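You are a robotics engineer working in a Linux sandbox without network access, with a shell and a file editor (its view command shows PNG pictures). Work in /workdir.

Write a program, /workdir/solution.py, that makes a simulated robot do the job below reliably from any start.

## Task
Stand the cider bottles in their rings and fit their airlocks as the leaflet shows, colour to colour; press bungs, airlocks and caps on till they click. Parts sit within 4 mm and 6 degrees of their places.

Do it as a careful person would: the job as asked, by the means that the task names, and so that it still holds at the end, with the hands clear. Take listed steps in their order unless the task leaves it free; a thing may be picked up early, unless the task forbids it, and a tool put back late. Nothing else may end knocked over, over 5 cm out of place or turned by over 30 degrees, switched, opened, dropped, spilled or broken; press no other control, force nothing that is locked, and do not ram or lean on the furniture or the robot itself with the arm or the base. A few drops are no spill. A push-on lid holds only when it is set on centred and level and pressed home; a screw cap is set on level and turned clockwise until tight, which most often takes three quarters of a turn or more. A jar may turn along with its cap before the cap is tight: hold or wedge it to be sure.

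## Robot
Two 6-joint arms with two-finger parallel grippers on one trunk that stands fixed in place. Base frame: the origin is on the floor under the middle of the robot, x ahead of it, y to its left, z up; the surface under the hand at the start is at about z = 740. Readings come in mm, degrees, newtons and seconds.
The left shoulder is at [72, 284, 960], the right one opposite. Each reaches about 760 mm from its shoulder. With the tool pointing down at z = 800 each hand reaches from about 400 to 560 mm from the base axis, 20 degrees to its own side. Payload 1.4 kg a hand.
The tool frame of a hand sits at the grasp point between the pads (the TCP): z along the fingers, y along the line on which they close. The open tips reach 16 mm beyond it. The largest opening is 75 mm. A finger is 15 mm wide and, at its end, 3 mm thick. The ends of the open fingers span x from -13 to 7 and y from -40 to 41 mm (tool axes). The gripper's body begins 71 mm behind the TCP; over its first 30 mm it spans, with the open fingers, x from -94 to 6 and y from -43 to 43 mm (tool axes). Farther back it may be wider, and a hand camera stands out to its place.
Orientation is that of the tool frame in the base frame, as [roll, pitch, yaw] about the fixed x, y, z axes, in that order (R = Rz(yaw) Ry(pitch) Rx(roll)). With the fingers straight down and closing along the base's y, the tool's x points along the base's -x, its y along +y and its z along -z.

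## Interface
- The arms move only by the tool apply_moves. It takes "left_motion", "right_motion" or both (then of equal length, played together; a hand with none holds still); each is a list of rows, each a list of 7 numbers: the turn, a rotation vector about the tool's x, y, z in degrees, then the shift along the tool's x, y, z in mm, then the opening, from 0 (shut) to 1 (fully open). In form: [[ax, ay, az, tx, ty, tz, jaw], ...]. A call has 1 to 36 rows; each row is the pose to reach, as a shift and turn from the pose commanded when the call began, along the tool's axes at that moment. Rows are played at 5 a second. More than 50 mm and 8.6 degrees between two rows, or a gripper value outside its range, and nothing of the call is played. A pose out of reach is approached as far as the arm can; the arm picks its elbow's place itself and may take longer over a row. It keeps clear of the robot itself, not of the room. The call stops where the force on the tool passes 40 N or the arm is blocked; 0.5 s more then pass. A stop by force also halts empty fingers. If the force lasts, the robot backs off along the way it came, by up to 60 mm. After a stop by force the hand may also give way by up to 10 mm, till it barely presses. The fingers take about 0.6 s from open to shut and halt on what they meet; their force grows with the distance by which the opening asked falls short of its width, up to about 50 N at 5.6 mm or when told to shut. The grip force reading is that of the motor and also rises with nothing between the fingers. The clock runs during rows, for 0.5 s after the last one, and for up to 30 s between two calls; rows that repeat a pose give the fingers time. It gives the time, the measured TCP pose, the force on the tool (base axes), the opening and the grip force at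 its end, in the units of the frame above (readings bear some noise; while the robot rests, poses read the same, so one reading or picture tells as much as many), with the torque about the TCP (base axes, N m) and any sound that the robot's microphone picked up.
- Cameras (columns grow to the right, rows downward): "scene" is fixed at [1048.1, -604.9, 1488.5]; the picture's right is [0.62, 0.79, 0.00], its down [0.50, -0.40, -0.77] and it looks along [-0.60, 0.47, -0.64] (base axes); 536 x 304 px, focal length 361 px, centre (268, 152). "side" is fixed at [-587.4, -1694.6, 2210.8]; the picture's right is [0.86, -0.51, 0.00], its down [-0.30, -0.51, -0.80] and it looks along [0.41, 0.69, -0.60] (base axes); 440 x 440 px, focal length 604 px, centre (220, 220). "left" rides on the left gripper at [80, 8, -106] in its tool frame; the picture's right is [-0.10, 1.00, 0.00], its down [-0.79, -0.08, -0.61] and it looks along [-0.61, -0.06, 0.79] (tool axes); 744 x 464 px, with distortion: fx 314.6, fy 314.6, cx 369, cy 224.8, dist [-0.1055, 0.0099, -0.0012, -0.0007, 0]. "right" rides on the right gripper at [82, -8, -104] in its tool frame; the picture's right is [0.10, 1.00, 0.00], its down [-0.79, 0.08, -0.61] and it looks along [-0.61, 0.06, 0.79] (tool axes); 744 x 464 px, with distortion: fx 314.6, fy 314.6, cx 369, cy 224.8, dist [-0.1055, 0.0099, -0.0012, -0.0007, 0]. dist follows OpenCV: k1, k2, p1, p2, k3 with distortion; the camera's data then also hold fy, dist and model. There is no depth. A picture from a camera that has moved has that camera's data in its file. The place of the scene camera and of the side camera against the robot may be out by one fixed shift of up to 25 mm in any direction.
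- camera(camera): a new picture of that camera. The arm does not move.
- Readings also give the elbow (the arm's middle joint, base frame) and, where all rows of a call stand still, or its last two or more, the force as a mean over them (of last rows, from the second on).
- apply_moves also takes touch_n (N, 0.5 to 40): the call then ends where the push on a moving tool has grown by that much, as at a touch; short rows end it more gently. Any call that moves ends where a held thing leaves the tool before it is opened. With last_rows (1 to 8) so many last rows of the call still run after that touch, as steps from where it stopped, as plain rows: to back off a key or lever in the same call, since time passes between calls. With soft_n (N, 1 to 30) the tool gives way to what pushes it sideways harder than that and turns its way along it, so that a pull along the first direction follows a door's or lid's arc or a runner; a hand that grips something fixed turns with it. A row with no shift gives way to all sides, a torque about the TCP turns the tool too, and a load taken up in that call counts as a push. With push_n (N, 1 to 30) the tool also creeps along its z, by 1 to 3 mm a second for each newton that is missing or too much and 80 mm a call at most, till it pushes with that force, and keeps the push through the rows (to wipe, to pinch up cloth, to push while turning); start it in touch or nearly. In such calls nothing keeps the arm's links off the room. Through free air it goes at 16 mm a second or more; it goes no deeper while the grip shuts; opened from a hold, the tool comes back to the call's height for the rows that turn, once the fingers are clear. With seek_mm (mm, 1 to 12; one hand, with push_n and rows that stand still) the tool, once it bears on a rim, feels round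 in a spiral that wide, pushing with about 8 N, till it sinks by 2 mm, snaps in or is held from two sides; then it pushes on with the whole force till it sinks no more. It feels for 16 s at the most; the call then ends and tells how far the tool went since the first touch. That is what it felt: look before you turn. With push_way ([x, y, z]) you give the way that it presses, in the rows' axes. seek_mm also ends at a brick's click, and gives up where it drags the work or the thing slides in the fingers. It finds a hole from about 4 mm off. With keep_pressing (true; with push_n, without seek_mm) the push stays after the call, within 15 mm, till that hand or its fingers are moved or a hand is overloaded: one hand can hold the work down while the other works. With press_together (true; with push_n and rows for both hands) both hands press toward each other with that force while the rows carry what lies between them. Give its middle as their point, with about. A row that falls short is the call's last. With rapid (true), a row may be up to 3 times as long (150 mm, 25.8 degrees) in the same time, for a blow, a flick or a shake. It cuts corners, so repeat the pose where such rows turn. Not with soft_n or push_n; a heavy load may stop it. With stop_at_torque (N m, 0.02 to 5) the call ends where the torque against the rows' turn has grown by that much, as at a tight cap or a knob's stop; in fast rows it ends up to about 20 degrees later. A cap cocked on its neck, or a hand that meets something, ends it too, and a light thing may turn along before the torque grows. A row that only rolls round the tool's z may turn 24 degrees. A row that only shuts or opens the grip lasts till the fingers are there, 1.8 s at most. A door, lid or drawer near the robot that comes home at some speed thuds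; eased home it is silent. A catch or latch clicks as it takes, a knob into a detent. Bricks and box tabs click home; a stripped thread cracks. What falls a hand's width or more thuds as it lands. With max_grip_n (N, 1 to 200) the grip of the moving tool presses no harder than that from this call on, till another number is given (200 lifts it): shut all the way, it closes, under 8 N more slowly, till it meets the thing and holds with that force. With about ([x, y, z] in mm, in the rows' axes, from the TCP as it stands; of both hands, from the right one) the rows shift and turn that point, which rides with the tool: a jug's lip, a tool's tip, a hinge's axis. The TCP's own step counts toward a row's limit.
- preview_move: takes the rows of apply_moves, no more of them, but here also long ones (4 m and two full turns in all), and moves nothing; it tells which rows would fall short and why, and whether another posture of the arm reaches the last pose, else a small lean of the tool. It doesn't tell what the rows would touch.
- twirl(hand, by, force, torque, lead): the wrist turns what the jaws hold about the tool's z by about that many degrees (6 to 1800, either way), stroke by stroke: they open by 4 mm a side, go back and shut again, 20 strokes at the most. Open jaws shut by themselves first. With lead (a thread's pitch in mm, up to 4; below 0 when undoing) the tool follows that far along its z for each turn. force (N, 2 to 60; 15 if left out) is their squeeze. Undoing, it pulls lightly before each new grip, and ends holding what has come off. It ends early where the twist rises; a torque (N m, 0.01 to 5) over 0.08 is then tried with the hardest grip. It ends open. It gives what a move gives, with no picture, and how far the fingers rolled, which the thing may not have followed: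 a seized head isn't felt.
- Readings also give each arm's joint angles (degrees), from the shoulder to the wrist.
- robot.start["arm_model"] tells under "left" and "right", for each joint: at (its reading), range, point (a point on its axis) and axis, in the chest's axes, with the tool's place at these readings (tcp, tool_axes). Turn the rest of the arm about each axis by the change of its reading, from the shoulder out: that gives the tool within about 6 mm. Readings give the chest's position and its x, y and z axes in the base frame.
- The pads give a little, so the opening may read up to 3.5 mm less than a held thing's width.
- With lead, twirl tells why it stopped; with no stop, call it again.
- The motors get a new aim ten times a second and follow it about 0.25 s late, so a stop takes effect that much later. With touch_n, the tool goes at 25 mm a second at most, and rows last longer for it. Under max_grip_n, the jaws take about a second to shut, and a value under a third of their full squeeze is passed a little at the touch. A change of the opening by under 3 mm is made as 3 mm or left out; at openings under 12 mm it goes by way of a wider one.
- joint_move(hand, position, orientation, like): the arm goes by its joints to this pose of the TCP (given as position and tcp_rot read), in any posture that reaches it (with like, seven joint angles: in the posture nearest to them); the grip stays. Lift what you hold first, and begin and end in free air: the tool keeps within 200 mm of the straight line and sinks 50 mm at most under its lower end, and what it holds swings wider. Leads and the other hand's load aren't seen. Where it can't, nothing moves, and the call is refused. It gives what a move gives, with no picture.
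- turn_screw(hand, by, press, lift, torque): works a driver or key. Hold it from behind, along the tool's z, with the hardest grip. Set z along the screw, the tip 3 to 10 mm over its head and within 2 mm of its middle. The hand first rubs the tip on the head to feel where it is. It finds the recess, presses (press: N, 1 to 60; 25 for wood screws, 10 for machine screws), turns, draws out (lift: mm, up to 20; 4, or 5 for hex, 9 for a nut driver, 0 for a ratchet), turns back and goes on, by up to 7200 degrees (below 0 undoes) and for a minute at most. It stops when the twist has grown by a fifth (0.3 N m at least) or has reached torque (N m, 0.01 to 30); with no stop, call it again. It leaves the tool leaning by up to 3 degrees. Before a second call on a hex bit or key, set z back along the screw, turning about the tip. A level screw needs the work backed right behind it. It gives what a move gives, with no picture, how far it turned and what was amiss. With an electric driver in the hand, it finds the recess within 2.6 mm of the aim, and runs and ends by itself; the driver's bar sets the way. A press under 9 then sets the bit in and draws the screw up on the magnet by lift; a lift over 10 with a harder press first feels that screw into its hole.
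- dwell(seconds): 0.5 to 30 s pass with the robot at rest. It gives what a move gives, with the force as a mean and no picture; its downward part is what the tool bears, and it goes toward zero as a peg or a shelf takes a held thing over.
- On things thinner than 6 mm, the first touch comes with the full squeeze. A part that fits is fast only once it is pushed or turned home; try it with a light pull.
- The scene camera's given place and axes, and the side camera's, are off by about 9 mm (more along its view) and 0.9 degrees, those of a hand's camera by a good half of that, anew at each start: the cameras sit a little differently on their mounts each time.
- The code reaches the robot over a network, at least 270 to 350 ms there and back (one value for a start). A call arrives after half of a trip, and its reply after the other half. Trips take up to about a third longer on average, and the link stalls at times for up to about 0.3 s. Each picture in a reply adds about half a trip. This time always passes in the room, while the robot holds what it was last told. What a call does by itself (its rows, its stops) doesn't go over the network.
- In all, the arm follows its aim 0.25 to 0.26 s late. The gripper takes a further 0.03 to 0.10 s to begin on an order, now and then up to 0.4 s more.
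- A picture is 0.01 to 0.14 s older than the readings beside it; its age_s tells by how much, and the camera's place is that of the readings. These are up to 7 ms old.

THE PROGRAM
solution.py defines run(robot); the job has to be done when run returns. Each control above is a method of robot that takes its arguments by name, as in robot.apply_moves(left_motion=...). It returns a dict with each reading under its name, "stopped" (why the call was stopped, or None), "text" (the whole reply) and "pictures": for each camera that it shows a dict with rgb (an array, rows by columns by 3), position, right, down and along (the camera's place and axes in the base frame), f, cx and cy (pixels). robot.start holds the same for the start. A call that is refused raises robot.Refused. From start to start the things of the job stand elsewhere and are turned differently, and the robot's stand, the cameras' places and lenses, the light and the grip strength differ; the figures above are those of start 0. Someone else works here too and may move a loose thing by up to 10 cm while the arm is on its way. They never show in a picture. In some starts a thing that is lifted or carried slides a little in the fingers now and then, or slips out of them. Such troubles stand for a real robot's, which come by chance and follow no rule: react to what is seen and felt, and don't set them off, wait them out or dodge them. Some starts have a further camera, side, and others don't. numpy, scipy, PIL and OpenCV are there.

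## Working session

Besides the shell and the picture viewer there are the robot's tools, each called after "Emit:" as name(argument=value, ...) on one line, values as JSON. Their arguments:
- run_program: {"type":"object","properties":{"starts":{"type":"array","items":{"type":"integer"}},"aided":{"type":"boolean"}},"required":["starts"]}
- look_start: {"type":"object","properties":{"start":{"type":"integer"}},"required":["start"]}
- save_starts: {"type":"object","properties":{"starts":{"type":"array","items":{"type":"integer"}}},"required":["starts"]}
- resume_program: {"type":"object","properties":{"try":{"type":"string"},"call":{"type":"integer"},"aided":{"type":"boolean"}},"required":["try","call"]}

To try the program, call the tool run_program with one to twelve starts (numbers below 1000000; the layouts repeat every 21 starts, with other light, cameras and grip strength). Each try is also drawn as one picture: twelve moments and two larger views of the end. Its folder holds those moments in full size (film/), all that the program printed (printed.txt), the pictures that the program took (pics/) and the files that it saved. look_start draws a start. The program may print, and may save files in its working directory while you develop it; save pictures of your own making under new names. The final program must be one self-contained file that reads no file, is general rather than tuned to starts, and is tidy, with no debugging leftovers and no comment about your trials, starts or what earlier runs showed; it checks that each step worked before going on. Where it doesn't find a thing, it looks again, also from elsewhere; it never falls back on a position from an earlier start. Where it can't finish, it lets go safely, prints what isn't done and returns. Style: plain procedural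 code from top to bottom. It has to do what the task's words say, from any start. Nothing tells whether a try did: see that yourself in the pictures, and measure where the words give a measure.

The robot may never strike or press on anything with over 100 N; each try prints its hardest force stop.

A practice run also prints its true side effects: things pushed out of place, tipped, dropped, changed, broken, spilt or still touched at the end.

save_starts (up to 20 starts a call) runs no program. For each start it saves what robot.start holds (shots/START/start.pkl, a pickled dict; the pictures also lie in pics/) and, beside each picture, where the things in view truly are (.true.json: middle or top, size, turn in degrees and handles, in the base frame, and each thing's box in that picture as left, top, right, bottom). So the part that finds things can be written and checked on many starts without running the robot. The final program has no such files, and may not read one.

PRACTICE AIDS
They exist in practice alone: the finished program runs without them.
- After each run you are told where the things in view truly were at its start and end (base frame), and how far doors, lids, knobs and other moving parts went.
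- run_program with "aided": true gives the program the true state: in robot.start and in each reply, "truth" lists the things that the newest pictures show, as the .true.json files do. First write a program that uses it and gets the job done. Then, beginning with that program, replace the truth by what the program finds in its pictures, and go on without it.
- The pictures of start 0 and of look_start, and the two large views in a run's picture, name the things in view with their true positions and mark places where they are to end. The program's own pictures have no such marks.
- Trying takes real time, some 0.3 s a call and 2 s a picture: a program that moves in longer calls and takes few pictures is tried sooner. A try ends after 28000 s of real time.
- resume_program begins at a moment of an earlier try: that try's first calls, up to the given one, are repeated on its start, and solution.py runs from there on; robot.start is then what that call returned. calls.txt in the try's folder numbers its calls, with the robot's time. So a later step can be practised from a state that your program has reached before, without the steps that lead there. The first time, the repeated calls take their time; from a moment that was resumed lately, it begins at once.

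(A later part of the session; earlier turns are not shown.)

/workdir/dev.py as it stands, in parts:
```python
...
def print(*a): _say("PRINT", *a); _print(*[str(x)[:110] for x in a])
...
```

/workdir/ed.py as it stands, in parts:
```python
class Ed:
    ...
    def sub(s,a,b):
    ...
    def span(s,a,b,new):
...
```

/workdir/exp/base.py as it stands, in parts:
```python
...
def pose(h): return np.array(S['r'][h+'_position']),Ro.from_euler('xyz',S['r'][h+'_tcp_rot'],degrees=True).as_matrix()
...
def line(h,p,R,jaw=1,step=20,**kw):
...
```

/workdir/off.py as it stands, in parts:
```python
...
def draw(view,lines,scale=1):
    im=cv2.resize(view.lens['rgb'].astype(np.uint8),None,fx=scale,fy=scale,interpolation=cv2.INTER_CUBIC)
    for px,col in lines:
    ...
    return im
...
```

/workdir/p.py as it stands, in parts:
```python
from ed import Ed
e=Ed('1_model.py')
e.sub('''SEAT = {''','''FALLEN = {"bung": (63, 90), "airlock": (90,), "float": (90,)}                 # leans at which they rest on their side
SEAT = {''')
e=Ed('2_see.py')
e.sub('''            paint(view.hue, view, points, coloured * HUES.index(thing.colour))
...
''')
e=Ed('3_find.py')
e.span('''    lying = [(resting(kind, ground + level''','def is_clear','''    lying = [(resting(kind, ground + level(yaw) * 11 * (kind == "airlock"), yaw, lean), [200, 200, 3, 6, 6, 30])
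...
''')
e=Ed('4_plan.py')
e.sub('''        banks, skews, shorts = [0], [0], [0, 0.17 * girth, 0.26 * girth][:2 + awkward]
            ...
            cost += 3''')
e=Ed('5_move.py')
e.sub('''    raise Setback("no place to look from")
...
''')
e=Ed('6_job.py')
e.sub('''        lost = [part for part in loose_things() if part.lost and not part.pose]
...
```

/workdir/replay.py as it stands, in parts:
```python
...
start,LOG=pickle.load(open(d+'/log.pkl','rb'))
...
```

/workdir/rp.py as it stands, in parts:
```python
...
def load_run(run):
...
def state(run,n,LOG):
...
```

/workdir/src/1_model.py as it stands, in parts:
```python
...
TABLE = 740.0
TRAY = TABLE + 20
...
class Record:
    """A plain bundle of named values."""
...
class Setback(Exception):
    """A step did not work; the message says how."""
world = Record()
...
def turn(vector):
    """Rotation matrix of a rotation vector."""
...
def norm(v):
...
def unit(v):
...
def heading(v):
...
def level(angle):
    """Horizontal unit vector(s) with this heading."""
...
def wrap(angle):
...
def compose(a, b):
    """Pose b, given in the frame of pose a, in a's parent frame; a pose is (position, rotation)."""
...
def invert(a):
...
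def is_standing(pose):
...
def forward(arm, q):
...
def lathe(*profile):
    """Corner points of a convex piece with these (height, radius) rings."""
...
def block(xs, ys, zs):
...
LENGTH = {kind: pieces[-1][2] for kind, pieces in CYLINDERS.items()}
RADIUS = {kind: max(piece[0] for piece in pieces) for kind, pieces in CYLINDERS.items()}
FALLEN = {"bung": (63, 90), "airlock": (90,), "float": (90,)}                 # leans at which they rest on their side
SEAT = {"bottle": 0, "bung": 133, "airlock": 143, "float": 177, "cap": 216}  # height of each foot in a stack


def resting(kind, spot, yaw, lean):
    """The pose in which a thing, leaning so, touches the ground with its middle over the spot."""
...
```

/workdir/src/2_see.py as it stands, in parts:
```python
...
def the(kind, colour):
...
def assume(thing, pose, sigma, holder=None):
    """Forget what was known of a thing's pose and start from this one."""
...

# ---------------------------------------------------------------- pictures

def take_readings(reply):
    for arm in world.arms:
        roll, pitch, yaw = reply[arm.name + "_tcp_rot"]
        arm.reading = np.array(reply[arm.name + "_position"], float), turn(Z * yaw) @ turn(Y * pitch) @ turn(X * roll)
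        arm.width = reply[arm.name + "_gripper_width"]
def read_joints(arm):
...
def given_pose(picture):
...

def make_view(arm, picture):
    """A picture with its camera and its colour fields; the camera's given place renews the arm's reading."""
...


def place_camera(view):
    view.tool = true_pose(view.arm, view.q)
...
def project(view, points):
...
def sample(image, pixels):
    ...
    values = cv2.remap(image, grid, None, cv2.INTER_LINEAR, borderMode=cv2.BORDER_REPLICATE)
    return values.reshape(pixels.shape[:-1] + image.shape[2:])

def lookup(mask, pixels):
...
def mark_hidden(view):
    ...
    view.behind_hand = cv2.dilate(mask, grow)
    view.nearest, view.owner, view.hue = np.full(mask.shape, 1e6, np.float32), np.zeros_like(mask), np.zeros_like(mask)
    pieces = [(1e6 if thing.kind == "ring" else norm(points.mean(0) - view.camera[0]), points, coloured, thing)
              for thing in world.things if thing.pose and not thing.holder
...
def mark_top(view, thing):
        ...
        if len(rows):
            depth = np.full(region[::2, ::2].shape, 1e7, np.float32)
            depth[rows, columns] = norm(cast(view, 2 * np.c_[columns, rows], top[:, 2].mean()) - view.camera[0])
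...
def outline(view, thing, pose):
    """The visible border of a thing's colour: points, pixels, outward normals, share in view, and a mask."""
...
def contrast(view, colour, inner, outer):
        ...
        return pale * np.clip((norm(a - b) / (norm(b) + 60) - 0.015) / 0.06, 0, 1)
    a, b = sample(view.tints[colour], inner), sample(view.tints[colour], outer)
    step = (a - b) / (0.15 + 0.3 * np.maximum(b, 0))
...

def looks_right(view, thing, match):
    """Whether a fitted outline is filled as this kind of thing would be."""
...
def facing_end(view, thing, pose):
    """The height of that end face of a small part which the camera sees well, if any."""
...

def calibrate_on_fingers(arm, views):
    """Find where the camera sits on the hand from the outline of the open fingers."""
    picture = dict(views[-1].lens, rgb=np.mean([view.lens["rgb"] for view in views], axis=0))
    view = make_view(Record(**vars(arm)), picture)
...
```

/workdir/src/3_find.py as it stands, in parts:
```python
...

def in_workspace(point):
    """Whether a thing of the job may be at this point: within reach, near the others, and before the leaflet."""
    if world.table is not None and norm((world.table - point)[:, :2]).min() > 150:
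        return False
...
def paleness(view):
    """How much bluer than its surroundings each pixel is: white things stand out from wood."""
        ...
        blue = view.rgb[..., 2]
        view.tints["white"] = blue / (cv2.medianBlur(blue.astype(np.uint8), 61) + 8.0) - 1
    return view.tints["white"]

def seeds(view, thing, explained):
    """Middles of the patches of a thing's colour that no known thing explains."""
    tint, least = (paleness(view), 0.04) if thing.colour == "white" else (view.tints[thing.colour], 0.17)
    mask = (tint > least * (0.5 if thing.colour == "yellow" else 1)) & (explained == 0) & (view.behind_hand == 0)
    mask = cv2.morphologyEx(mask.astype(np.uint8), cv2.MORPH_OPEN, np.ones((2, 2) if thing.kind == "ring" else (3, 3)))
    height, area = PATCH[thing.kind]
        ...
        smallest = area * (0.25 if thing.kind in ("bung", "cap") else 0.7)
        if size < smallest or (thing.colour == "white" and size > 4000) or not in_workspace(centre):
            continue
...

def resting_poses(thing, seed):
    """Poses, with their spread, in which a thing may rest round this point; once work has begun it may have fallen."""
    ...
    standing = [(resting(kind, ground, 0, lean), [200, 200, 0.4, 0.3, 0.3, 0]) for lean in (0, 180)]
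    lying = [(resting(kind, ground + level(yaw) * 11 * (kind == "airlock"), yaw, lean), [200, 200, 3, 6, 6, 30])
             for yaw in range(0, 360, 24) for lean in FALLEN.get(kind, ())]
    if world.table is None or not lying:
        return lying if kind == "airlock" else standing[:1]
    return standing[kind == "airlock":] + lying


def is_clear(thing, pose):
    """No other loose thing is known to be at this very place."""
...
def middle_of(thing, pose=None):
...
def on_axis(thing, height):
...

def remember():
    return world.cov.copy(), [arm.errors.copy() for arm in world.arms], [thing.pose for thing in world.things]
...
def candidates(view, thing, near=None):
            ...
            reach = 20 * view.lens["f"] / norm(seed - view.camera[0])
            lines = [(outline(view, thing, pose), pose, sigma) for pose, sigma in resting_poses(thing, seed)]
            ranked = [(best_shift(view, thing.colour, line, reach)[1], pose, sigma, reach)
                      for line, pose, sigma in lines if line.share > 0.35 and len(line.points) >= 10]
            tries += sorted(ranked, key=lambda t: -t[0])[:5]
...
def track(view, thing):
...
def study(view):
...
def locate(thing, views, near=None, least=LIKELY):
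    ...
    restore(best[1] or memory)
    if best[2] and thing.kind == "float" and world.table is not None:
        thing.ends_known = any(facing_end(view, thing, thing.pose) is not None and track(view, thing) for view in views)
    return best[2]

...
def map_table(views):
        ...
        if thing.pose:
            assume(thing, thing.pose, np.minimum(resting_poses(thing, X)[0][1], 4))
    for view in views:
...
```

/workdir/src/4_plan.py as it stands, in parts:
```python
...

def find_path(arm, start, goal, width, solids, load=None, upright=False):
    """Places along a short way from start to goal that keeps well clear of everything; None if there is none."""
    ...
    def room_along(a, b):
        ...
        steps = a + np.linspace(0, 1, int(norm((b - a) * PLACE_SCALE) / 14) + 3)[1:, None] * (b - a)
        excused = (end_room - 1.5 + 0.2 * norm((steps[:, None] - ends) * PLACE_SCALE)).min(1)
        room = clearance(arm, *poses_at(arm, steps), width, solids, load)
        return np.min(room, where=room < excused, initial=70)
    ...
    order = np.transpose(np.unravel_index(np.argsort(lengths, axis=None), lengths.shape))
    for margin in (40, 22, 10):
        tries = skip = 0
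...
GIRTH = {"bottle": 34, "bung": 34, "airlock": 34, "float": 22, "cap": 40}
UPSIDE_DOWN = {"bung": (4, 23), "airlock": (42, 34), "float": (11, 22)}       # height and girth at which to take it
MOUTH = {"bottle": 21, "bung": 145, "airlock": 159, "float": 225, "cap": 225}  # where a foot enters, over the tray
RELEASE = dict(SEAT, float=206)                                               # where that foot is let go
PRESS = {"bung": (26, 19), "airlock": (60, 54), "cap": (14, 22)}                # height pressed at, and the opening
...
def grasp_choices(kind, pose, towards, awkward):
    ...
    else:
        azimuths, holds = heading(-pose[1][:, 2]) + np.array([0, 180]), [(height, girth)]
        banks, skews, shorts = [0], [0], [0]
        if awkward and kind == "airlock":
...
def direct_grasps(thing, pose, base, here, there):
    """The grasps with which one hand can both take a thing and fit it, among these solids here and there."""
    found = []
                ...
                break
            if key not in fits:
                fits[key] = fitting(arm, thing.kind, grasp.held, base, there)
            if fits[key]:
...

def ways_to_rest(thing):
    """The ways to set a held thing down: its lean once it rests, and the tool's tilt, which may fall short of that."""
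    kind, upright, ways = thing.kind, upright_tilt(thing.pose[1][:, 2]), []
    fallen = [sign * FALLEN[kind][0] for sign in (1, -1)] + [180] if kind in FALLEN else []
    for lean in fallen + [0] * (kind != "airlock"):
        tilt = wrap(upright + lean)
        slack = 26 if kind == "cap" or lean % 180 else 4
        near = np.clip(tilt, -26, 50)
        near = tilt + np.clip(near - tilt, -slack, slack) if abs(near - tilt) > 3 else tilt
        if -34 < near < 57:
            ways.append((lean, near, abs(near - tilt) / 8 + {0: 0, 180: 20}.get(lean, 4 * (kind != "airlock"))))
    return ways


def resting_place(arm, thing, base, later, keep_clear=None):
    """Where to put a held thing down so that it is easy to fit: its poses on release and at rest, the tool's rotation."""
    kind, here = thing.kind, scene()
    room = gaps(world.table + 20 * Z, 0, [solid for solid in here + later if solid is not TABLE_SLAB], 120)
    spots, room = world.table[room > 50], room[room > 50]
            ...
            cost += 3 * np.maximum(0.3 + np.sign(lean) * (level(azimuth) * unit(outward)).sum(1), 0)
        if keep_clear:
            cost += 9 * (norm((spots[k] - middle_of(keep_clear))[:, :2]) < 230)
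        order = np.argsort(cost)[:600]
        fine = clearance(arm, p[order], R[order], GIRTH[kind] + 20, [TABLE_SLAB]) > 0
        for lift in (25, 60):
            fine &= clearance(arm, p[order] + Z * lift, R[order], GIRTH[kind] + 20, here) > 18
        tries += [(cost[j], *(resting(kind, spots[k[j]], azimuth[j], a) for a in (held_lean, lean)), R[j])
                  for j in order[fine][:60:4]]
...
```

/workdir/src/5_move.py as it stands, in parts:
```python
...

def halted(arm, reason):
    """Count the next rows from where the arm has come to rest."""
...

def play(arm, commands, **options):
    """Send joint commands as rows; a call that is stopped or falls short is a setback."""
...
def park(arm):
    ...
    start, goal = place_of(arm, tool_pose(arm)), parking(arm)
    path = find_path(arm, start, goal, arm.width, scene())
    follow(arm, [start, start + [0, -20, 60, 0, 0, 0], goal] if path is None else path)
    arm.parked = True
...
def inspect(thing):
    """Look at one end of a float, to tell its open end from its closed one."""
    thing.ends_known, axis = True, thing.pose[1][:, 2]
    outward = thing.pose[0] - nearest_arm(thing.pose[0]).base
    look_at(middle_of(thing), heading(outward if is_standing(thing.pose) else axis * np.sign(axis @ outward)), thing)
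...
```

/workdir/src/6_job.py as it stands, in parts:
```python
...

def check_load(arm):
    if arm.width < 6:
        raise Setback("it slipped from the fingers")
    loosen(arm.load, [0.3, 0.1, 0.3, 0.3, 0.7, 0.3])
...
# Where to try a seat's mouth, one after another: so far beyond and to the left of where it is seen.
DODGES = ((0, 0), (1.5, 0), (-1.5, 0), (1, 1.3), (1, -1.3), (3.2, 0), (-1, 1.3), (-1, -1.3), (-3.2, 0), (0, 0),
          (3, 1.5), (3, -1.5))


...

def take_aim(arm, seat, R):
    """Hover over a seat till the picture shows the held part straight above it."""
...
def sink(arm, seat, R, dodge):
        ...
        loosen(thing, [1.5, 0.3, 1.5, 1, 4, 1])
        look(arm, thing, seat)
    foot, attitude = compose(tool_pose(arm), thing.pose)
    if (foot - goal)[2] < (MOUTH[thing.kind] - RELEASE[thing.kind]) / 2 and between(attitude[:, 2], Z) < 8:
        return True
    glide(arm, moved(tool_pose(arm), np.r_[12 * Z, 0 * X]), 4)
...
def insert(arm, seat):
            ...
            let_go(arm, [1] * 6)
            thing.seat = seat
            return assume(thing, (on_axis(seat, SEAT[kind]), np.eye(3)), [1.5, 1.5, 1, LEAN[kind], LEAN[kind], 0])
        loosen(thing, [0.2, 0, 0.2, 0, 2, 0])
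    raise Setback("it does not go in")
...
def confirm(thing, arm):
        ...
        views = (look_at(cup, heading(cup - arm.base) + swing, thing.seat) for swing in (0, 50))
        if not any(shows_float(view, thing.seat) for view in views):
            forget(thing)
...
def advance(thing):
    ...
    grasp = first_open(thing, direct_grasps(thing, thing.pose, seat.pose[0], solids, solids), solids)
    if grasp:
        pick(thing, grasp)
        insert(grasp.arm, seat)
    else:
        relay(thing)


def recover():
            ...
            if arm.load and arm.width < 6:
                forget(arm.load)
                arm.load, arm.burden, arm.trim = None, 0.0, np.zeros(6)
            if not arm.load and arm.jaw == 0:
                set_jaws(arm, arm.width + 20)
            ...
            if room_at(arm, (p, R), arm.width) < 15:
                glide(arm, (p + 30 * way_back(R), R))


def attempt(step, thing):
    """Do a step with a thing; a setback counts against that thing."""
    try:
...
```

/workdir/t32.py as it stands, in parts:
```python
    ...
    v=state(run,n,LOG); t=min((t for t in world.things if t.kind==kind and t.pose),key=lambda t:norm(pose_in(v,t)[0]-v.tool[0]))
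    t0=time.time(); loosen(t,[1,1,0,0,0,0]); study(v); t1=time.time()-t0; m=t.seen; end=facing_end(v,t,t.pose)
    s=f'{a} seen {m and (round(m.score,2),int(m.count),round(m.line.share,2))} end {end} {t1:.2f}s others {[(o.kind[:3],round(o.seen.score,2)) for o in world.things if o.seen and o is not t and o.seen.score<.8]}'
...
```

```bash
cd /workdir && n=$(grep -n "sink False" runs/028_start213/trace.txt | head -1 | awk '{print $2}'); grep -B14 -A14 "sink False" runs/028_start213/trace.txt | sed -E 's/ est\[[^]]*\]//g; s/ +/ /g; s/\[ /[/g' | cut -c1-150 | grep -v locate | head -36; grep -A42 "insert.*bot" runs/028_start229/trace.txt | grep "look air.*bot\|dip" | sed -E 's/ est\[[^]]*\]//g; s/ +/ /g; s/\[ /[/g' | cut -c1-150 | sed -n 4,26p
```

```text
220 477.3 push_until_click True
221 479.0 pick bun-b [-47. 28. 0. 0. 20. 34. 0.]
224 486.1 look bun-b[1.00 n69 s1.1] t0 err[0. -0.7 -0.7] t0
226 489.4 look bun-b[1.00 n80 s0.9] t0 err[-0. -0.9 -0.7] t0
231 497.4 settle miss[-1.3 -0.2 0.5] trim[-0.3 -0.1 -0.3 0.4 -0.3 -0.4]
232 500.5 set_jaws w30.6 f12.3
233 503.1 insert left bot-b 
234 503.1 look bun-b[1.00 n85 s1.5] t0 err[-0.5 -1.2 -0.7] t0
237 509.3 look bun-b[1.00 n85 s1.1] t0 err[0.1 -0.1 -0.3] t0 | bot-b[0.89 n50 s1.6] t1 err[-0.5 0.6 2.4] t0
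239 512.2 look bun-b[1.00 n81 s1.2] t0 err[-0.3 0.4 0.1] t0 | bot-b[0.94 n30 s1.4] t1 err[-0.5 0.7 2.4] t0
240 515.4 settle miss[-0.1 -0. 0.4] trim[0. 0. 0. 0. 0. 0.]
241 517.0 dip True [0.2 0. -3.3]
243 519.3 find_slid 0.85 t24 err[-0.3 0.7 0. ] t24
243 519.3 look bun-b[0.85 n75 s2.7] t24 err[-0.3 0.7 0. ] t24 | bot-b[0.91 n41 s0.9] t1 err[-0.4 0.6 2.4] t0
244 522.3 sink False
246 524.8 look bun-b[0.83 n73 s1.3] t1 err[-1.8 0.1 1.2] t1 | bot-b UNSEEN[none] t1 err[-0.4 0.6 2.4] t0
248 528.9 settle miss[-0.4 0. -0.3] trim[-0.1 0.1 -0.2 0. -0.1 -0. ]
249 530.4 dip True [2.5 -0.3 -2.2]
251 532.4 look bun-b[0.79 n54 s1.1] t3 err[-1.3 -0.6 0.5] t3 | bot-b UNSEEN[none] t1 err[-3.4 1.6 0.4] t3
252 535.5 sink False
254 537.2 look bun-b[0.85 n74 s1.2] t0 err[-1.4 -0.9 1.5] t0 | bot-b UNSEEN[none] t1 err[-0.4 0.6 2.3] t0
260 546.5 settle miss[-0.3 -0.1 -0. ] trim[-0.1 -0. -0.1 -0.1 -0.2 -0.2]
261 548.0 dip True [1.5 0.6 -4. ]
263 550.1 look bun-b[0.91 n64 s1.1] t0 err[-1.4 -0.7 1.2] t0 | bot-b UNSEEN[none] t1 err[-0.4 0.6 2.3] t0
263 550.1 sink True
264 553.1 set_jaws w51.1 f0.0
265 555.3 press bun-b left 
268 560.3 look bun-b[0.91 n63 s0.6] t0 err[-0.5 0.9 0.8] t0 | bot-b[0.93 n26 s0.8] t1 err[-0.5 0.5 2.3] t0
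271 565.7 settle miss[0.4 0.3 -1.4] trim[-0.2 -0.5 0.7 -0.3 -0.1 -0.1]
277 574.8 HEARD/STOP snap None
278 577.5 push_until_click True
279 579.1 pick air-b [-5. 46. 0. 0. 42. 34. 0.]
283 593.7 look air-b[0.98 n59 s1.2] t91 err[-0.1 -1.2 -0.5] t90
285 596.9 look air-b[0.93 n38 s0.8] t91 err[-0.2 -1.3 -0.5] t90
338 726.1 look air-g[0.74 n103 s1.5] t1 err[-3.6 2.5 0.6] t4 | bot-g[0.89 n75 s1.4] t0 err[-1.1 1.9 1.1] t0
340 729.1 look air-g[0.72 n101 s1.0] t0 err[-2.7 1.8 1. ] t5 | bot-g[0.92 n68 s2.1] t0 err[-0.9 1.8 1.1] t0
342 733.3 dip False [2. 1. -1.3]
344 734.9 look air-g[0.69 n97 s0.9] t0 err[-2.8 2.5 0.5] t5 | bot-g[0.89 n68 s1.6] t0 err[-0.7 1.8 1.1] t0
351 746.0 dip False [1.8 0. -2. ]
353 747.7 look air-g[0.72 n101 s0.7] t0 err[-3. 2.9 0.9] t5 | bot-g[0.96 n68 s1.4] t0 err[-0.7 1.8 1.1] t0
355 751.8 dip False [1.8 0. -1.8]
357 753.4 look air-g[0.70 n98 s1.1] t1 err[-2.1 3. 0.9] t5 | bot-g[0.89 n64 s1.0] t0 err[-0.6 1.8 1.1] t0
360 758.8 dip False [1.5 -0.9 -1.7]
362 760.5 look air-g[0.70 n99 s0.9] t0 err[-2.5 2.4 0.7] t4 | bot-g[0.90 n66 s0.9] t0 err[-0.6 1.8 1.1] t0
365 765.9 dip False [1.3 0.7 -1.7]
367 767.5 look air-g[0.71 n100 s0.8] t1 err[-2.8 2.9 1.1] t5 | bot-g[0.93 n69 s1.2] t0 err[-0.6 1.8 1.1] t0
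370 773.0 dip False [2.4 -0. -1.5]
372 774.6 look air-g[0.71 n100 s0.8] t0 err[-2.8 2.1 1.2] t4 | bot-g[0.93 n68 s1.1] t0 err[0.4 1.8 1.1] t0
375 780.0 dip False [1.4 -0.5 -1.6]
377 781.6 look air-g[0.66 n93 s0.6] t0 err[-1.9 2.5 0.5] t4 | bot-g[0.93 n68 s1.3] t0 err[0.5 1.8 1.1] t0
380 787.2 dip False [1.7 -0.4 -1.1]
382 788.8 look air-g[0.71 n99 s0.7] t1 err[-1.9 2.4 1.2] t4 | bot-g[0.84 n58 s1.8] t0 err[0.5 1.8 1.1] t0
386 795.4 dip True [-0.7 -0. -5.5]
388 797.4 look air-g[0.63 n63 s1.6] t2 err[-3.4 1.8 -0.5] t4 | bot-g[0.75 n66 s4.1] t0 err[-2.6 1.8 0.1] t1
393 808.0 look air-g[0.86 n65 s0.5] t1 err[-0.6 2.1 -0.3] t0 | bot-g[0.90 n43 s1.2] t0 err[-0.9 1.7 1.2] t0
442 914.5 look air-r[0.70 n96 s1.3] t0 err[-3.6 2.9 -0.2] t2 | bot-r[0.85 n68 s1.5] t0 err[-0.9 2.8 1.1] t0
444 917.4 look air-r[0.72 n99 s0.8] t0 err[-2.7 3. 0.9] t2 | bot-r[0.83 n64 s1.4] t0 err[-0.3 2.6 1.2] t0
```

```bash
cd /workdir && rm -rf src_028 && cp -r src src_028 && python - <<'E'
from ed import Ed
e=Ed('1_model.py')
e.sub('''FALLEN = {"bung": (63, 90), "airlock": (90,), "float": (90,)}                 # leans at which they rest on their side
SEAT = {"bottle": 0, "bung": 133, "airlock": 143, "float": 177, "cap": 216}  # height of each foot in a stack
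''','''FALLEN = {"bottle": (90,), "bung": (63, 90), "airlock": (90,), "float": (90,)}  # leans of things on their side
SEAT = {"bottle": 0, "bung": 133, "airlock": 143, "float": 177, "cap": 216}     # height of each foot in a stack
''')

e=Ed('2_see.py')
e.span('def make_view','def place_camera','''def packed(field):
    """A field of values from -1 to 1 as bytes."""
    return np.clip(128.5 + 128 * field, 0, 255).astype(np.uint8)


def unpacked(values):
    return values.astype(np.float32) / 128 - 1


def make_view(arm, picture):
    """A picture with its camera and its colour fields; the camera's given place renews the arm's reading."""
    arm.reading = compose(given_pose(picture), invert(arm.mount))
    rgb = cv2.GaussianBlur(picture["rgb"].astype(np.float32), (0, 0), 0.6)
    view = Record(arm=arm, lens=dict(picture, rgb=None), rgb=np.rint(rgb).astype(np.uint8), q=read_joints(arm),
                  width=arm.width)
    r, g, b = cv2.split(cv2.GaussianBlur(rgb, (0, 0), 0.6))
    scale = np.maximum(np.maximum(r, g), b) + 20
    tints = {"red": r - g - 1.2 * np.maximum(g - b, 0), "green": g - np.maximum(r, b),
             "blue": b - np.maximum(r, 0.5 * (r + g)), "yellow": g - b - np.maximum(r - g, 0)}
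    view.tints = {colour: packed(tint / scale - np.median((tint / scale)[:200:4, ::4]))
                  for colour, tint in tints.items()}
    view.tints["dark"] = packed(1 - np.log(scale) / 3)
    place_camera(view)
    return view


''')
e.sub('''    return values.reshape(pixels.shape[:-1] + image.shape[2:])''','''    return values.reshape(pixels.shape[:-1] + image.shape[2:]).astype(np.float32)''')
e.sub('''    view.nearest, view.owner, view.hue = np.full(mask.shape, 1e6, np.float32), np.zeros_like(mask), np.zeros_like(mask)
    pieces = [(1e6 if''','''    view.nearest, view.owner, view.hue = np.full(mask.shape, FAR, np.uint16), np.zeros_like(mask), np.zeros_like(mask)
    pieces = [(FAR if''')
e.sub('''            depth = np.full(region[::2, ::2].shape, 1e7, np.float32)''','''            depth = np.full(region[::2, ::2].shape, FAR, np.float32)''')
e.sub('''# ---------------------------------------------------------------- pictures

''','''# ---------------------------------------------------------------- pictures

FAR = 60000  # the distance noted at pixels that show no known thing


''')
e.sub('''    a, b = sample(view.tints[colour], inner), sample(view.tints[colour], outer)''','''    a, b = (unpacked(sample(view.tints[colour], pixels)) for pixels in (inner, outer))''')
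e.span('def looks_right','def calibrate_on_fingers','''def in_plain_view(view, thing, pose):
    """A mask of the pixels at which neither the hand nor a nearer thing would hide this thing."""
    free = (view.behind_palm if thing.holder else view.behind_hand) == 0
    return free & ((view.nearest > norm(pose[0] - view.camera[0])) | (view.owner == thing.slot))


def looks_right(view, thing, match):
    """Whether a fitted outline is filled as this kind of thing would be."""
    if thing.colour != "white":
        floor, least, most = {"ring": (0.25, 0.15, 0.92), "bottle": (0.08, 0.55, 1)}.get(thing.kind, (0.08, 0.7, 1))
        region = match.line.coloured[match.line.ids] & in_plain_view(view, thing, match.pose)
        inside = unpacked(view.tints[thing.colour][region])
        if not len(inside) or not least <= (inside > floor).mean() <= most:
            return False
    return thing.holder is not None or ends_agree(view, thing, match.pose) >= 0


def ends_agree(view, thing, pose):
    """1 if a picture shows a thing's ends as they would be in this pose, -1 if it shows them otherwise, else 0."""
    kind, (p, R) = thing.kind, pose
    if kind == "bottle" and not is_standing(pose):
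        return cider_agrees(view, thing, pose)
    for end, sign in ((LENGTH[kind], 1), (0, -1)) if kind in ("bung", "cap", "float") else ():
        radius = 9.8 if kind == "float" else 11.5 if end else 8.5
        pixels = project(view, p + (Z * end + np.vstack([0 * X, lathe((0, radius))])) @ R.T)
        facing = sign * R[:, 2] @ unit(view.camera[0] - p - end * R[:, 2]) > 0.4
        if facing and lookup(in_plain_view(view, thing, pose), pixels)[0]:
            light = sample(view.rgb, pixels).sum(1)
            hole = light[0] < (0.66 * np.percentile(light[1:], 70) if kind == "float" else 0.82 * np.median(light[1:]))
            hole |= kind == "bung" and unpacked(lookup(view.tints[thing.colour], pixels))[0] < 0.08
            return 1 if hole == (kind == "bung" or kind == "float" and not end) else -1
    return 0


def cider_agrees(view, bottle, pose):
    """The same for a lying bottle: the cider shows further beyond the label at its foot than at its shoulder."""
    p, axis = pose[0], pose[1][:, 2]
    sight = unit(p + 55 * axis - view.camera[0])
    frame = np.array([unit(np.cross(axis, sight)), -sight, axis])
    pixels = [project(view, p + block((-24, -20, 20, 24), (0,), heights) @ frame)
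              for heights in ((5, 8, 11), (105, 102, 99))]
    shown = np.all([lookup(in_plain_view(view, bottle, pose), spots) for spots in pixels], axis=0)
    if abs(sight @ axis) > 0.6 or shown.sum() < 6:
        return 0
    foot, shoulder = (np.median((rgb[:, 0] - rgb[:, 2]) / (rgb[:, 0] + 20))
                      for rgb in (sample(view.rgb, spots[shown]) for spots in pixels))
    return -1 if shoulder > foot + 0.1 or foot < 0.3 else int(foot > shoulder + 0.1)


''')
e.sub('''rgb=np.mean([view.lens["rgb"] for view in views], axis=0))''','''rgb=sum(view.rgb / np.float32(len(views)) for view in views))''')

e=Ed('3_find.py')
e.sub('''def in_workspace(point):
    """Whether a thing of the job may be at this point: within reach, near the others, and before the leaflet."""
    if world.table is not None and norm((world.table - point)[:, :2]).min() > 150:''','''def in_workspace(kind, point):
    """Whether a thing of the job may be at this point: within reach, near the others, and before the leaflet."""
    if world.table is not None and norm((world.table - point)[:, :2]).min() > (280 if kind == "bottle" else 170):''')
e.sub('not in_workspace(centre)','not in_workspace(thing.kind, centre)')
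e.sub('''        view.tints["white"] = blue / (cv2.medianBlur(blue.astype(np.uint8), 61) + 8.0) - 1
    return view.tints["white"]''','''        view.tints["white"] = packed(blue / (cv2.medianBlur(blue.copy(), 61) + 8.0) - 1)
    return unpacked(view.tints["white"])''')
e.sub('''    tint, least = (paleness(view), 0.04) if thing.colour == "white" else (view.tints[thing.colour], 0.17)
    mask = (tint > least * (0.5 if thing.colour == "yellow" else 1)) & (explained == 0) & (view.behind_hand == 0)
''','''    tint = paleness(view) if thing.colour == "white" else unpacked(view.tints[thing.colour])
    mask = (tint > {"white": 0.04, "yellow": 0.085}.get(thing.colour, 0.17)) & (explained == 0) & (view.behind_hand == 0)
''')
e.sub('''    lying = [(resting(kind, ground + level(yaw) * 11 * (kind == "airlock"), yaw, lean), [200, 200, 3, 6, 6, 30])
''','''    off_centre = {"airlock": 11, "bottle": -17}.get(kind, 0)
    lying = [(resting(kind, ground + level(yaw) * off_centre, yaw, lean), [200, 200, 3, 6, 6, 30])
''')
e.sub('''    return standing[kind == "airlock":] + lying''','''    return standing[kind == "airlock":1 + (kind != "bottle")] + lying''')
e.sub('''    if best[2] and thing.kind == "float" and world.table is not None:
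        thing.ends_known = any(facing_end(view, thing, thing.pose) is not None and track(view, thing) for view in views)
''','''    thing.ends_known = True
    if best[2] and world.table is not None and (thing.kind == "float" or is_fallen_bottle(thing, thing.pose)):
        thing.ends_known = any(track(view, thing) and ends_agree(view, thing, thing.pose) > 0 for view in views)
''')
e.sub('''def remember():''','''def is_fallen_bottle(thing, pose):
    return thing.kind == "bottle" and not is_standing(pose)


def remember():''')
e=Ed('2_see.py')
e.sub('''    if kind == "bottle" and not is_standing(pose):
        return cider''','''    if is_fallen_bottle(thing, pose):
        return cider''')

e=Ed('4_plan.py')
e.sub('''def find_path(arm, start, goal, width, solids, load=None, upright=False):''','''def find_path(arm, start, goal, width, solids, load=None, upright=False, margins=(40, 22, 10)):''')
e.sub('''        excused = (end_room - 1.5 + 0.2 * norm((steps[:, None] - ends) * PLACE_SCALE)).min(1)
''','''        away = norm((steps[:, None] - ends) * PLACE_SCALE)
        excused = np.where(away < 30, end_room, np.maximum(end_room, 0) + 0.2 * away).min(1) - 1.5
''')
e.sub('    for margin in (40, 22, 10):','    for margin in margins:')
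e.sub('''UPSIDE_DOWN = {"bung": (4, 23), "airlock": (42, 34), "float": (11, 22)}       # height and girth at which to take it
''','''UPSIDE_DOWN = {"bung": (4, 23), "airlock": (42, 34), "float": (11, 22)}       # height and girth at which to take it
BELLY = (62, 66)                                                              # the same for a bottle that lies
''')
e.sub('''        azimuths, holds = heading(-pose[1][:, 2]) + np.array([0, 180]), [(height, girth)]
''','''        azimuths = heading(-pose[1][:, 2]) + np.array([0, 180])
        holds = [BELLY if kind == "bottle" else (height, girth)]
''')
e.sub('''    """The grasps with which one hand can both take a thing and fit it, among these solids here and there."""''','''    """The grasps with which one hand can take a thing and fit it, or stand it up, among the solids here and there."""''')
e.sub('''            if key not in fits:
''','''            if is_fallen_bottle(thing, pose):
                fits[key] = (10, None) if 0 < key < 71 else None
            elif key not in fits:
''')
e.span('def ways_to_rest','def resting_place','''def ways_to_rest(thing):
    """The ways to set a held thing down: its lean once it rests, and the tool's tilt, which may fall short of that."""
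    kind, upright, ways = thing.kind, upright_tilt(thing.pose[1][:, 2]), []
    fallen = [sign * lean for lean in FALLEN.get(kind, ())[:1] for sign in (1, -1)] + [180] * (kind in UPSIDE_DOWN)
    steepest = 72 if kind == "bottle" else 50
    for lean in fallen + [0] * (kind != "airlock"):
        tilt = wrap(upright + lean)
        slack = 26 if kind == "cap" or lean % 180 and kind != "bottle" else 4
        near = np.clip(tilt, -26, steepest)
        near = tilt + np.clip(near - tilt, -slack, slack) if abs(near - tilt) > 3 else tilt
        if -34 < near < steepest + 7:
            ways.append((lean, near, abs(near - tilt) / 8 + {0: 0, 180: 20}.get(lean, 4 * (kind != "airlock"))))
    return ways


''')
e.sub('''    kind, here = thing.kind, scene()
''','''    kind, here, width, load = thing.kind, scene(), min(arm.width + 20, 75), balls_of(thing.kind, thing.pose)
''')
e.sub('''        fine = clearance(arm, p[order], R[order], GIRTH[kind] + 20, [TABLE_SLAB]) > 0
        for lift in (25, 60):
            fine &= clearance(arm, p[order] + Z * lift, R[order], GIRTH[kind] + 20, here) > 18
''','''        fine = clearance(arm, p[order], R[order], width, [TABLE_SLAB]) > 0
        for lift in (25, 60):
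            fine &= clearance(arm, p[order] + Z * lift, R[order], width, here, load) > 18
''')
e.sub('''        if keep_clear:
''','''        cost += np.random.default_rng(thing.failures).uniform(0, 1, len(cost)) * min(thing.failures, 3) / 3
        if keep_clear:
''')

e=Ed('5_move.py')
e.span('def halted','def play','''def take_up_rest(arm):
    """Count the next rows from where the arm has come to rest."""
    arm.trim = np.zeros(6)
    arm.command = command_for(arm, tool_pose(arm))


def halted(arm, reason):
    if arm.load and "left the tool" in reason:
        lose_load(arm)
        reason = "it slipped from the fingers"
    take_up_rest(arm)
    raise Setback(reason)


''')
e.sub('''    path = find_path(arm, start, goal, arm.width, scene())
''','''    path = find_path(arm, start, goal, arm.width, scene(), margins=(40, 22, 10, 0, -15))
''')
e.sub('''    """Look at one end of a float, to tell its open end from its closed one."""
    thing.ends_known, axis = True, thing.pose[1][:, 2]
''','''    """Tell a thing's ends apart: look along a float, or across a fallen bottle."""
    thing.ends_known, axis = True, turn(Z * 90 * (thing.kind == "bottle")) @ thing.pose[1][:, 2]
''')

e=Ed('6_job.py')
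e.sub('''def check_load(arm):
    if arm.width < 6:
        raise''','''def lose_load(arm):
    """Note that the held part has gone: into its seat if it was right above it, else to somewhere below."""
    thing, seat = arm.load, seat_for(arm.load)
    if norm((foot_of(arm) - seat.pose[0])[:2]) < 10:
        set_on(thing, seat)
    else:
        forget(thing)
    arm.load, arm.burden, arm.trim = None, 0.0, np.zeros(6)


def check_load(arm):
    if arm.width < 6:
        lose_load(arm)
        raise''')
e.sub('''DODGES = ((0, 0), (1.5, 0), (-1.5, 0), (1, 1.3), (1, -1.3), (3.2, 0), (-1, 1.3), (-1, -1.3), (-3.2, 0), (0, 0),
          (3, 1.5), (3, -1.5))
''','''DODGES = ((-0.3, 0), (-1.7, 0), (1.3, 0), (-3.2, 0), (-1, 1.3), (-1, -1.3), (1, 1.3), (1, -1.3), (3, 0), (0, 0),
          (-3, 1.5), (-3, -1.5), (3, 1.5), (3, -1.5))
''')
e.sub('''def take_aim(arm, seat, R):''','''def set_on(thing, seat):
    thing.seat, lean = seat, LEAN[thing.kind]
    assume(thing, (on_axis(seat, SEAT[thing.kind]), np.eye(3)), [1.5, 1.5, 1, lean, lean, 0])


def take_aim(arm, seat, R):''')
e.sub('''            thing.seat = seat
            return assume(thing, (on_axis(seat, SEAT[kind]), np.eye(3)), [1.5, 1.5, 1, LEAN[kind], LEAN[kind], 0])
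''','''            return set_on(thing, seat)
''')
e.sub('''    look(arm, thing, seat)
    for count, (forth, across) in enumerate(DODGES):
        take_aim(arm, seat, R)
''','''    view = look(arm, thing, seat)
    missed = not seat.seen and kind != "bottle" and outline(view, seat, seat.pose).share > 0.5
    for count, (forth, across) in enumerate(DODGES):
        take_aim(arm, seat, R)
        if count == 0 and missed and not seat.seen:
            raise Setback("its bottle is not seen")
''')
e.sub('''        if not any(shows_float(view, thing.seat) for view in views):''','''        if not any(thing.seat.seen and shows_float(view, thing.seat) for view in views):''')
e.sub('''    if grasp:
        pick(thing, grasp)
        insert(grasp.arm, seat)
    else:
        relay(thing)
''','''    if not grasp:
        return relay(thing)
    fallen = is_fallen_bottle(thing, thing.pose)
    pick(thing, grasp)
    return put_down(grasp.arm) if fallen else insert(grasp.arm, seat)
''')
e.sub('''                forget(arm.load)
                arm.load, arm.burden, arm.trim = None, 0.0, np.zeros(6)
''','''                lose_load(arm)
''')
e.sub('''                glide(arm, (p + 30 * way_back(R), R))

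''','''                glide(arm, (p + 30 * way_back(R), R))
            if not arm.load and norm(forward(arm, arm.command)[0] - arm.reading[0]) > 6:
                take_up_rest(arm)

''')
E
sed -i "s/view.lens\['rgb'\].astype(np.uint8)/view.rgb/" off.py; sed -i 's/end=facing_end(v,t,t.pose)/end=ends_agree(v,t,t.pose)/' t32.py; grep -n "facing_end\|lens\[.rgb" src/*.py mock.py dev.py; python t32.py 027_start44:69:float 027_start44:71:float 027_start49:39:float 027_start49:59:float 027_start49:63:float 027_start45:59:float 027_start45:64:float 027_start22:45:bung 028_start211:242:bung 028_start211:248:bung 028_start211:288:bung 2>&1 | sed 's/np.float64//g' | cut -c1-220
```

```text
027_start44:69:float seen ((0.99), 66, (0.83)) end 1 0.08s others [('air', (0.68)), ('flo', (0.65))] | locate None
027_start44:71:float seen ((0.87), 46, (0.59)) end 0 0.09s others [('rin', (0.6)), ('air', (0.72))] | locate None
027_start49:39:float seen ((0.95), 54, (0.71)) end 1 0.10s others [('rin', (0.73)), ('bot', (0.75)), ('bot', (0.77))] | locate ((1.0), array([558., 166., 762.]), array([-0.,  0.,  1.]), True)
027_start49:59:float seen ((1.0), 55, (1.0)) end 1 0.12s others [('rin', (0.64))] | locate ((0.78), array([372., 131., 753.]), array([ 0.71, -0.68, -0.21]), True)
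027_start49:63:float seen ((0.91), 49, (1.0)) end 1 0.10s others [('air', (0.71)), ('flo', (0.75))] | locate ((0.93), array([359., 144., 753.]), array([-0.71,  0.7 , -0.09]), True)
027_start45:59:float seen ((0.98), 58, (1.0)) end 1 0.06s others [('rin', (0.58))] | locate ((0.9), array([321.,  55., 753.]), array([ 0.66, -0.75, -0.07]), True)
027_start45:64:float seen ((0.82), 46, (1.0)) end 1 0.09s others [] | locate ((0.72), array([312.,  68., 755.]), array([ 0.55, -0.84,  0.01]), True)
027_start22:45:bung seen None end 1 0.04s others [] | locate ((0.93), array([ 714., -140.,  754.]), array([-0.83, -0.3 ,  0.48]), True)
028_start211:242:bung seen ((0.81), 56, (1.0)) end 1 0.04s others [] | locate ((0.91), array([ 725., -130.,  752.]), array([-0.8 , -0.42,  0.44]), True)
028_start211:248:bung seen ((0.97), 67, (1.0)) end 1 0.04s others [] | locate ((0.96), array([ 718., -134.,  753.]), array([-0.85,  0.04,  0.52]), True)
028_start211:288:bung seen ((0.98), 53, (0.77)) end 1 0.04s others [] | locate None
```

```bash
cd /workdir && python - <<'E'
from ed import Ed
e=Ed('3_find.py')
e.span('def resting_poses','def is_clear','''def resting_spread(kind):
    """How exactly a thing rests in its usual way: shifts (mm) and turns (degrees); airlocks may lie on other parts."""
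    return {"rack": [200, 200, 0.5, 0.2, 0.2, 30], "airlock": [200, 200, 3, 6, 6, 30]}.get(
        kind, [200, 200, 0.4, 0.3, 0.3, 0])


def resting_poses(thing, seed, eye):
    """Poses, with their spread, in which a thing seen at this point may rest; once work has begun it may have fallen."""
    kind, ground = thing.kind, np.r_[seed[:2], TRAY if thing.kind == "ring" else TABLE]
    begun, leans = world.table is not None, [0] * (kind != "airlock")
    if kind == "rack":
        return [(resting(kind, ground, yaw, 0), resting_spread(kind)) for yaw in range(0, 180, 12)]
    leans += [180] * (begun and kind in UPSIDE_DOWN)
    poses = [(resting(kind, ground, 0, lean), resting_spread("cap")) for lean in leans]
    for lean in FALLEN.get(kind, ()) if begun or kind == "airlock" else ():
        low = ground + (seed - eye) * [1, 1, 0] * (TABLE + RADIUS[kind] - seed[2]) / (seed - eye)[2]
        off_centre = {"airlock": 11, "bottle": -17}.get(kind, 0)
        spread = resting_spread(kind) if kind == "airlock" else [200, 200, 0.8, 2.5, 2.5, 30]
        poses += [(resting(kind, low + level(yaw) * off_centre, yaw, lean), spread) for yaw in range(0, 360, 24)]
    return poses


''')
e.sub('''            lines = [(outline(view, thing, pose), pose, sigma) for pose, sigma in resting_poses(thing, seed)]
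''','''            lines = [(outline(view, thing, pose), pose, sigma)
                     for pose, sigma in resting_poses(thing, seed, view.camera[0])]
''')
e.sub('np.minimum(resting_poses(thing, X)[0][1], 4)','np.minimum(resting_spread(thing.kind), 4)')
E
python t32.py 027_start49:59:float 027_start49:63:float 027_start45:59:float 027_start45:64:float 027_start22:45:bung 028_start211:242:bung 028_start211:248:bung 028_start211:288:bung 2>&1 | sed 's/np.float64//g' | cut -c1-220
export OMP_NUM_THREADS=1; python replay.py 028_start214 110 112 114 116 118 120; cat > t41.py <<'E'
from rp import *
run='028_start214'; start,LOG=load_run(run)
print([t for t in LOG[111][1]['truth'] if 'green trial' in t['name']])
for n in (110,112,114,116,118,120):
    v=state(run,n,LOG); t=the('bottle','green'); study(v); m=locate(t,[v])
    print(n,m and (round(m.score,2),round(m.line.share,2),middle_of(t).round(),heading(t.pose[1][:,2]).round(),t.pose[1][2,2].round(2),t.ends_known))
E
python t41.py | cut -c1-300
```

```text
027_start49:59:float seen ((1.0), 55, (1.0)) end 1 0.10s others [('rin', (0.64))] | locate ((1.0), array([366., 137., 751.]), array([ 0.71, -0.71,  0.04]), True)
027_start49:63:float seen ((0.91), 49, (1.0)) end 1 0.11s others [('air', (0.71)), ('flo', (0.75))] | locate ((0.98), array([365., 137., 751.]), array([ 0.7 , -0.71, -0.03]), True)
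027_start45:59:float seen ((0.98), 58, (1.0)) end 1 0.07s others [('rin', (0.58))] | locate ((0.98), array([317.,  60., 751.]), array([ 0.66, -0.75,  0.04]), True)
027_start45:64:float seen ((0.82), 46, (1.0)) end 1 0.08s others [] | locate ((0.93), array([317.,  60., 751.]), array([ 0.66, -0.75, -0.06]), True)
027_start22:45:bung seen None end 1 0.04s others [] | locate ((0.95), array([ 714., -140.,  755.]), array([-0.85, -0.14,  0.51]), True)
028_start211:242:bung seen ((0.81), 56, (1.0)) end 1 0.04s others [] | locate ((0.97), array([ 720., -134.,  755.]), array([-0.9 ,  0.12,  0.42]), True)
028_start211:248:bung seen ((0.97), 67, (1.0)) end 1 0.04s others [] | locate ((1.0), array([ 718., -135.,  755.]), array([-0.9 ,  0.07,  0.44]), True)
028_start211:288:bung seen ((0.98), 53, (0.77)) end 1 0.04s others [] | locate ((0.76), array([ 699., -155.,  755.]), array([-0.5 ,  0.74,  0.46]), True)
[{'name': 'green trial bottle', 'centre': [-156.0, 639.0, 773.0], 'size': [66.0, 66.0, 145.0], 'yaw': 0.0, 'tilt': 90, 'foot_top_z': [730.0, 816.0]}]
110 None
112 (np.float64(0.86), np.float64(1.0), array([-154.,  640.,  773.]), np.float64(-89.0), np.float64(0.04), True)
114 (np.float64(0.95), np.float64(0.81), array([-153.,  672.,  773.]), np.float64(88.0), np.float64(-0.06), False)
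116 (np.float64(0.91), np.float64(1.0), array([-152.,  639.,  773.]), np.float64(-89.0), np.float64(0.05), True)
118 (np.float64(0.82), np.float64(1.0), array([-151.,  637.,  773.]), np.float64(-86.0), np.float64(0.05), True)
120 None
```

```bash
cd /workdir && ls && wc -l src/*.py && cat mk.sh && cat both.sh
```

```text
an1.py
an2.py
an3.py
an4.py
an5.py
an6.py
an7.py
both.sh
cal21.py
cams.pkl
dev.py
dips.py
ed.py
exp
kin.py
kin0.py
maps
mk.sh
mock.out
mock.py
o1
o2
off.py
p.py
p1.pkl
p2.pkl
pics
replay.py
rp.py
runs
shape1.py
shape2.py
shots
solution.py
src
src_025
src_028
src_pre_p
start0
t1.py
t10.py
t11.py
t12.py
t13.py
t14.py
t15.py
t16.py
t2.py
t20.py
t21.py
t22.py
t23.py
t24.py
t25.py
t26.py
t27.py
t28.py
t29.py
t3.py
t30.py
t31.py
t32.py
t33.py
t34.py
t35.py
t36.py
t37.py
t38.py
t39.py
t4.py
t40.py
t41.py
t5.py
t6.py
t7.py
t8.py
t9.py
top.py
tr.sh
util.py
view
vis0.py
  232 src/1_model.py
  452 src/2_see.py
  300 src/3_find.py
  471 src/4_plan.py
  253 src/5_move.py
  423 src/6_job.py
 2131 total
#!/bin/bash
cd /workdir; cat src/[0-9]_*.py > solution.py; [ "$1" = final ] || cat dev.py "$@" >> solution.py; python -c "import ast;ast.parse(open('solution.py').read())"
export OMP_NUM_THREADS=1 OPENBLAS_NUM_THREADS=1; python $1 0 1 2 3 4 5 6 7 8 9 10 > o1 2>&1 & python $1 11 12 13 14 15 16 17 18 19 20 >o2 2>&1; wait; cat o1 o2
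```

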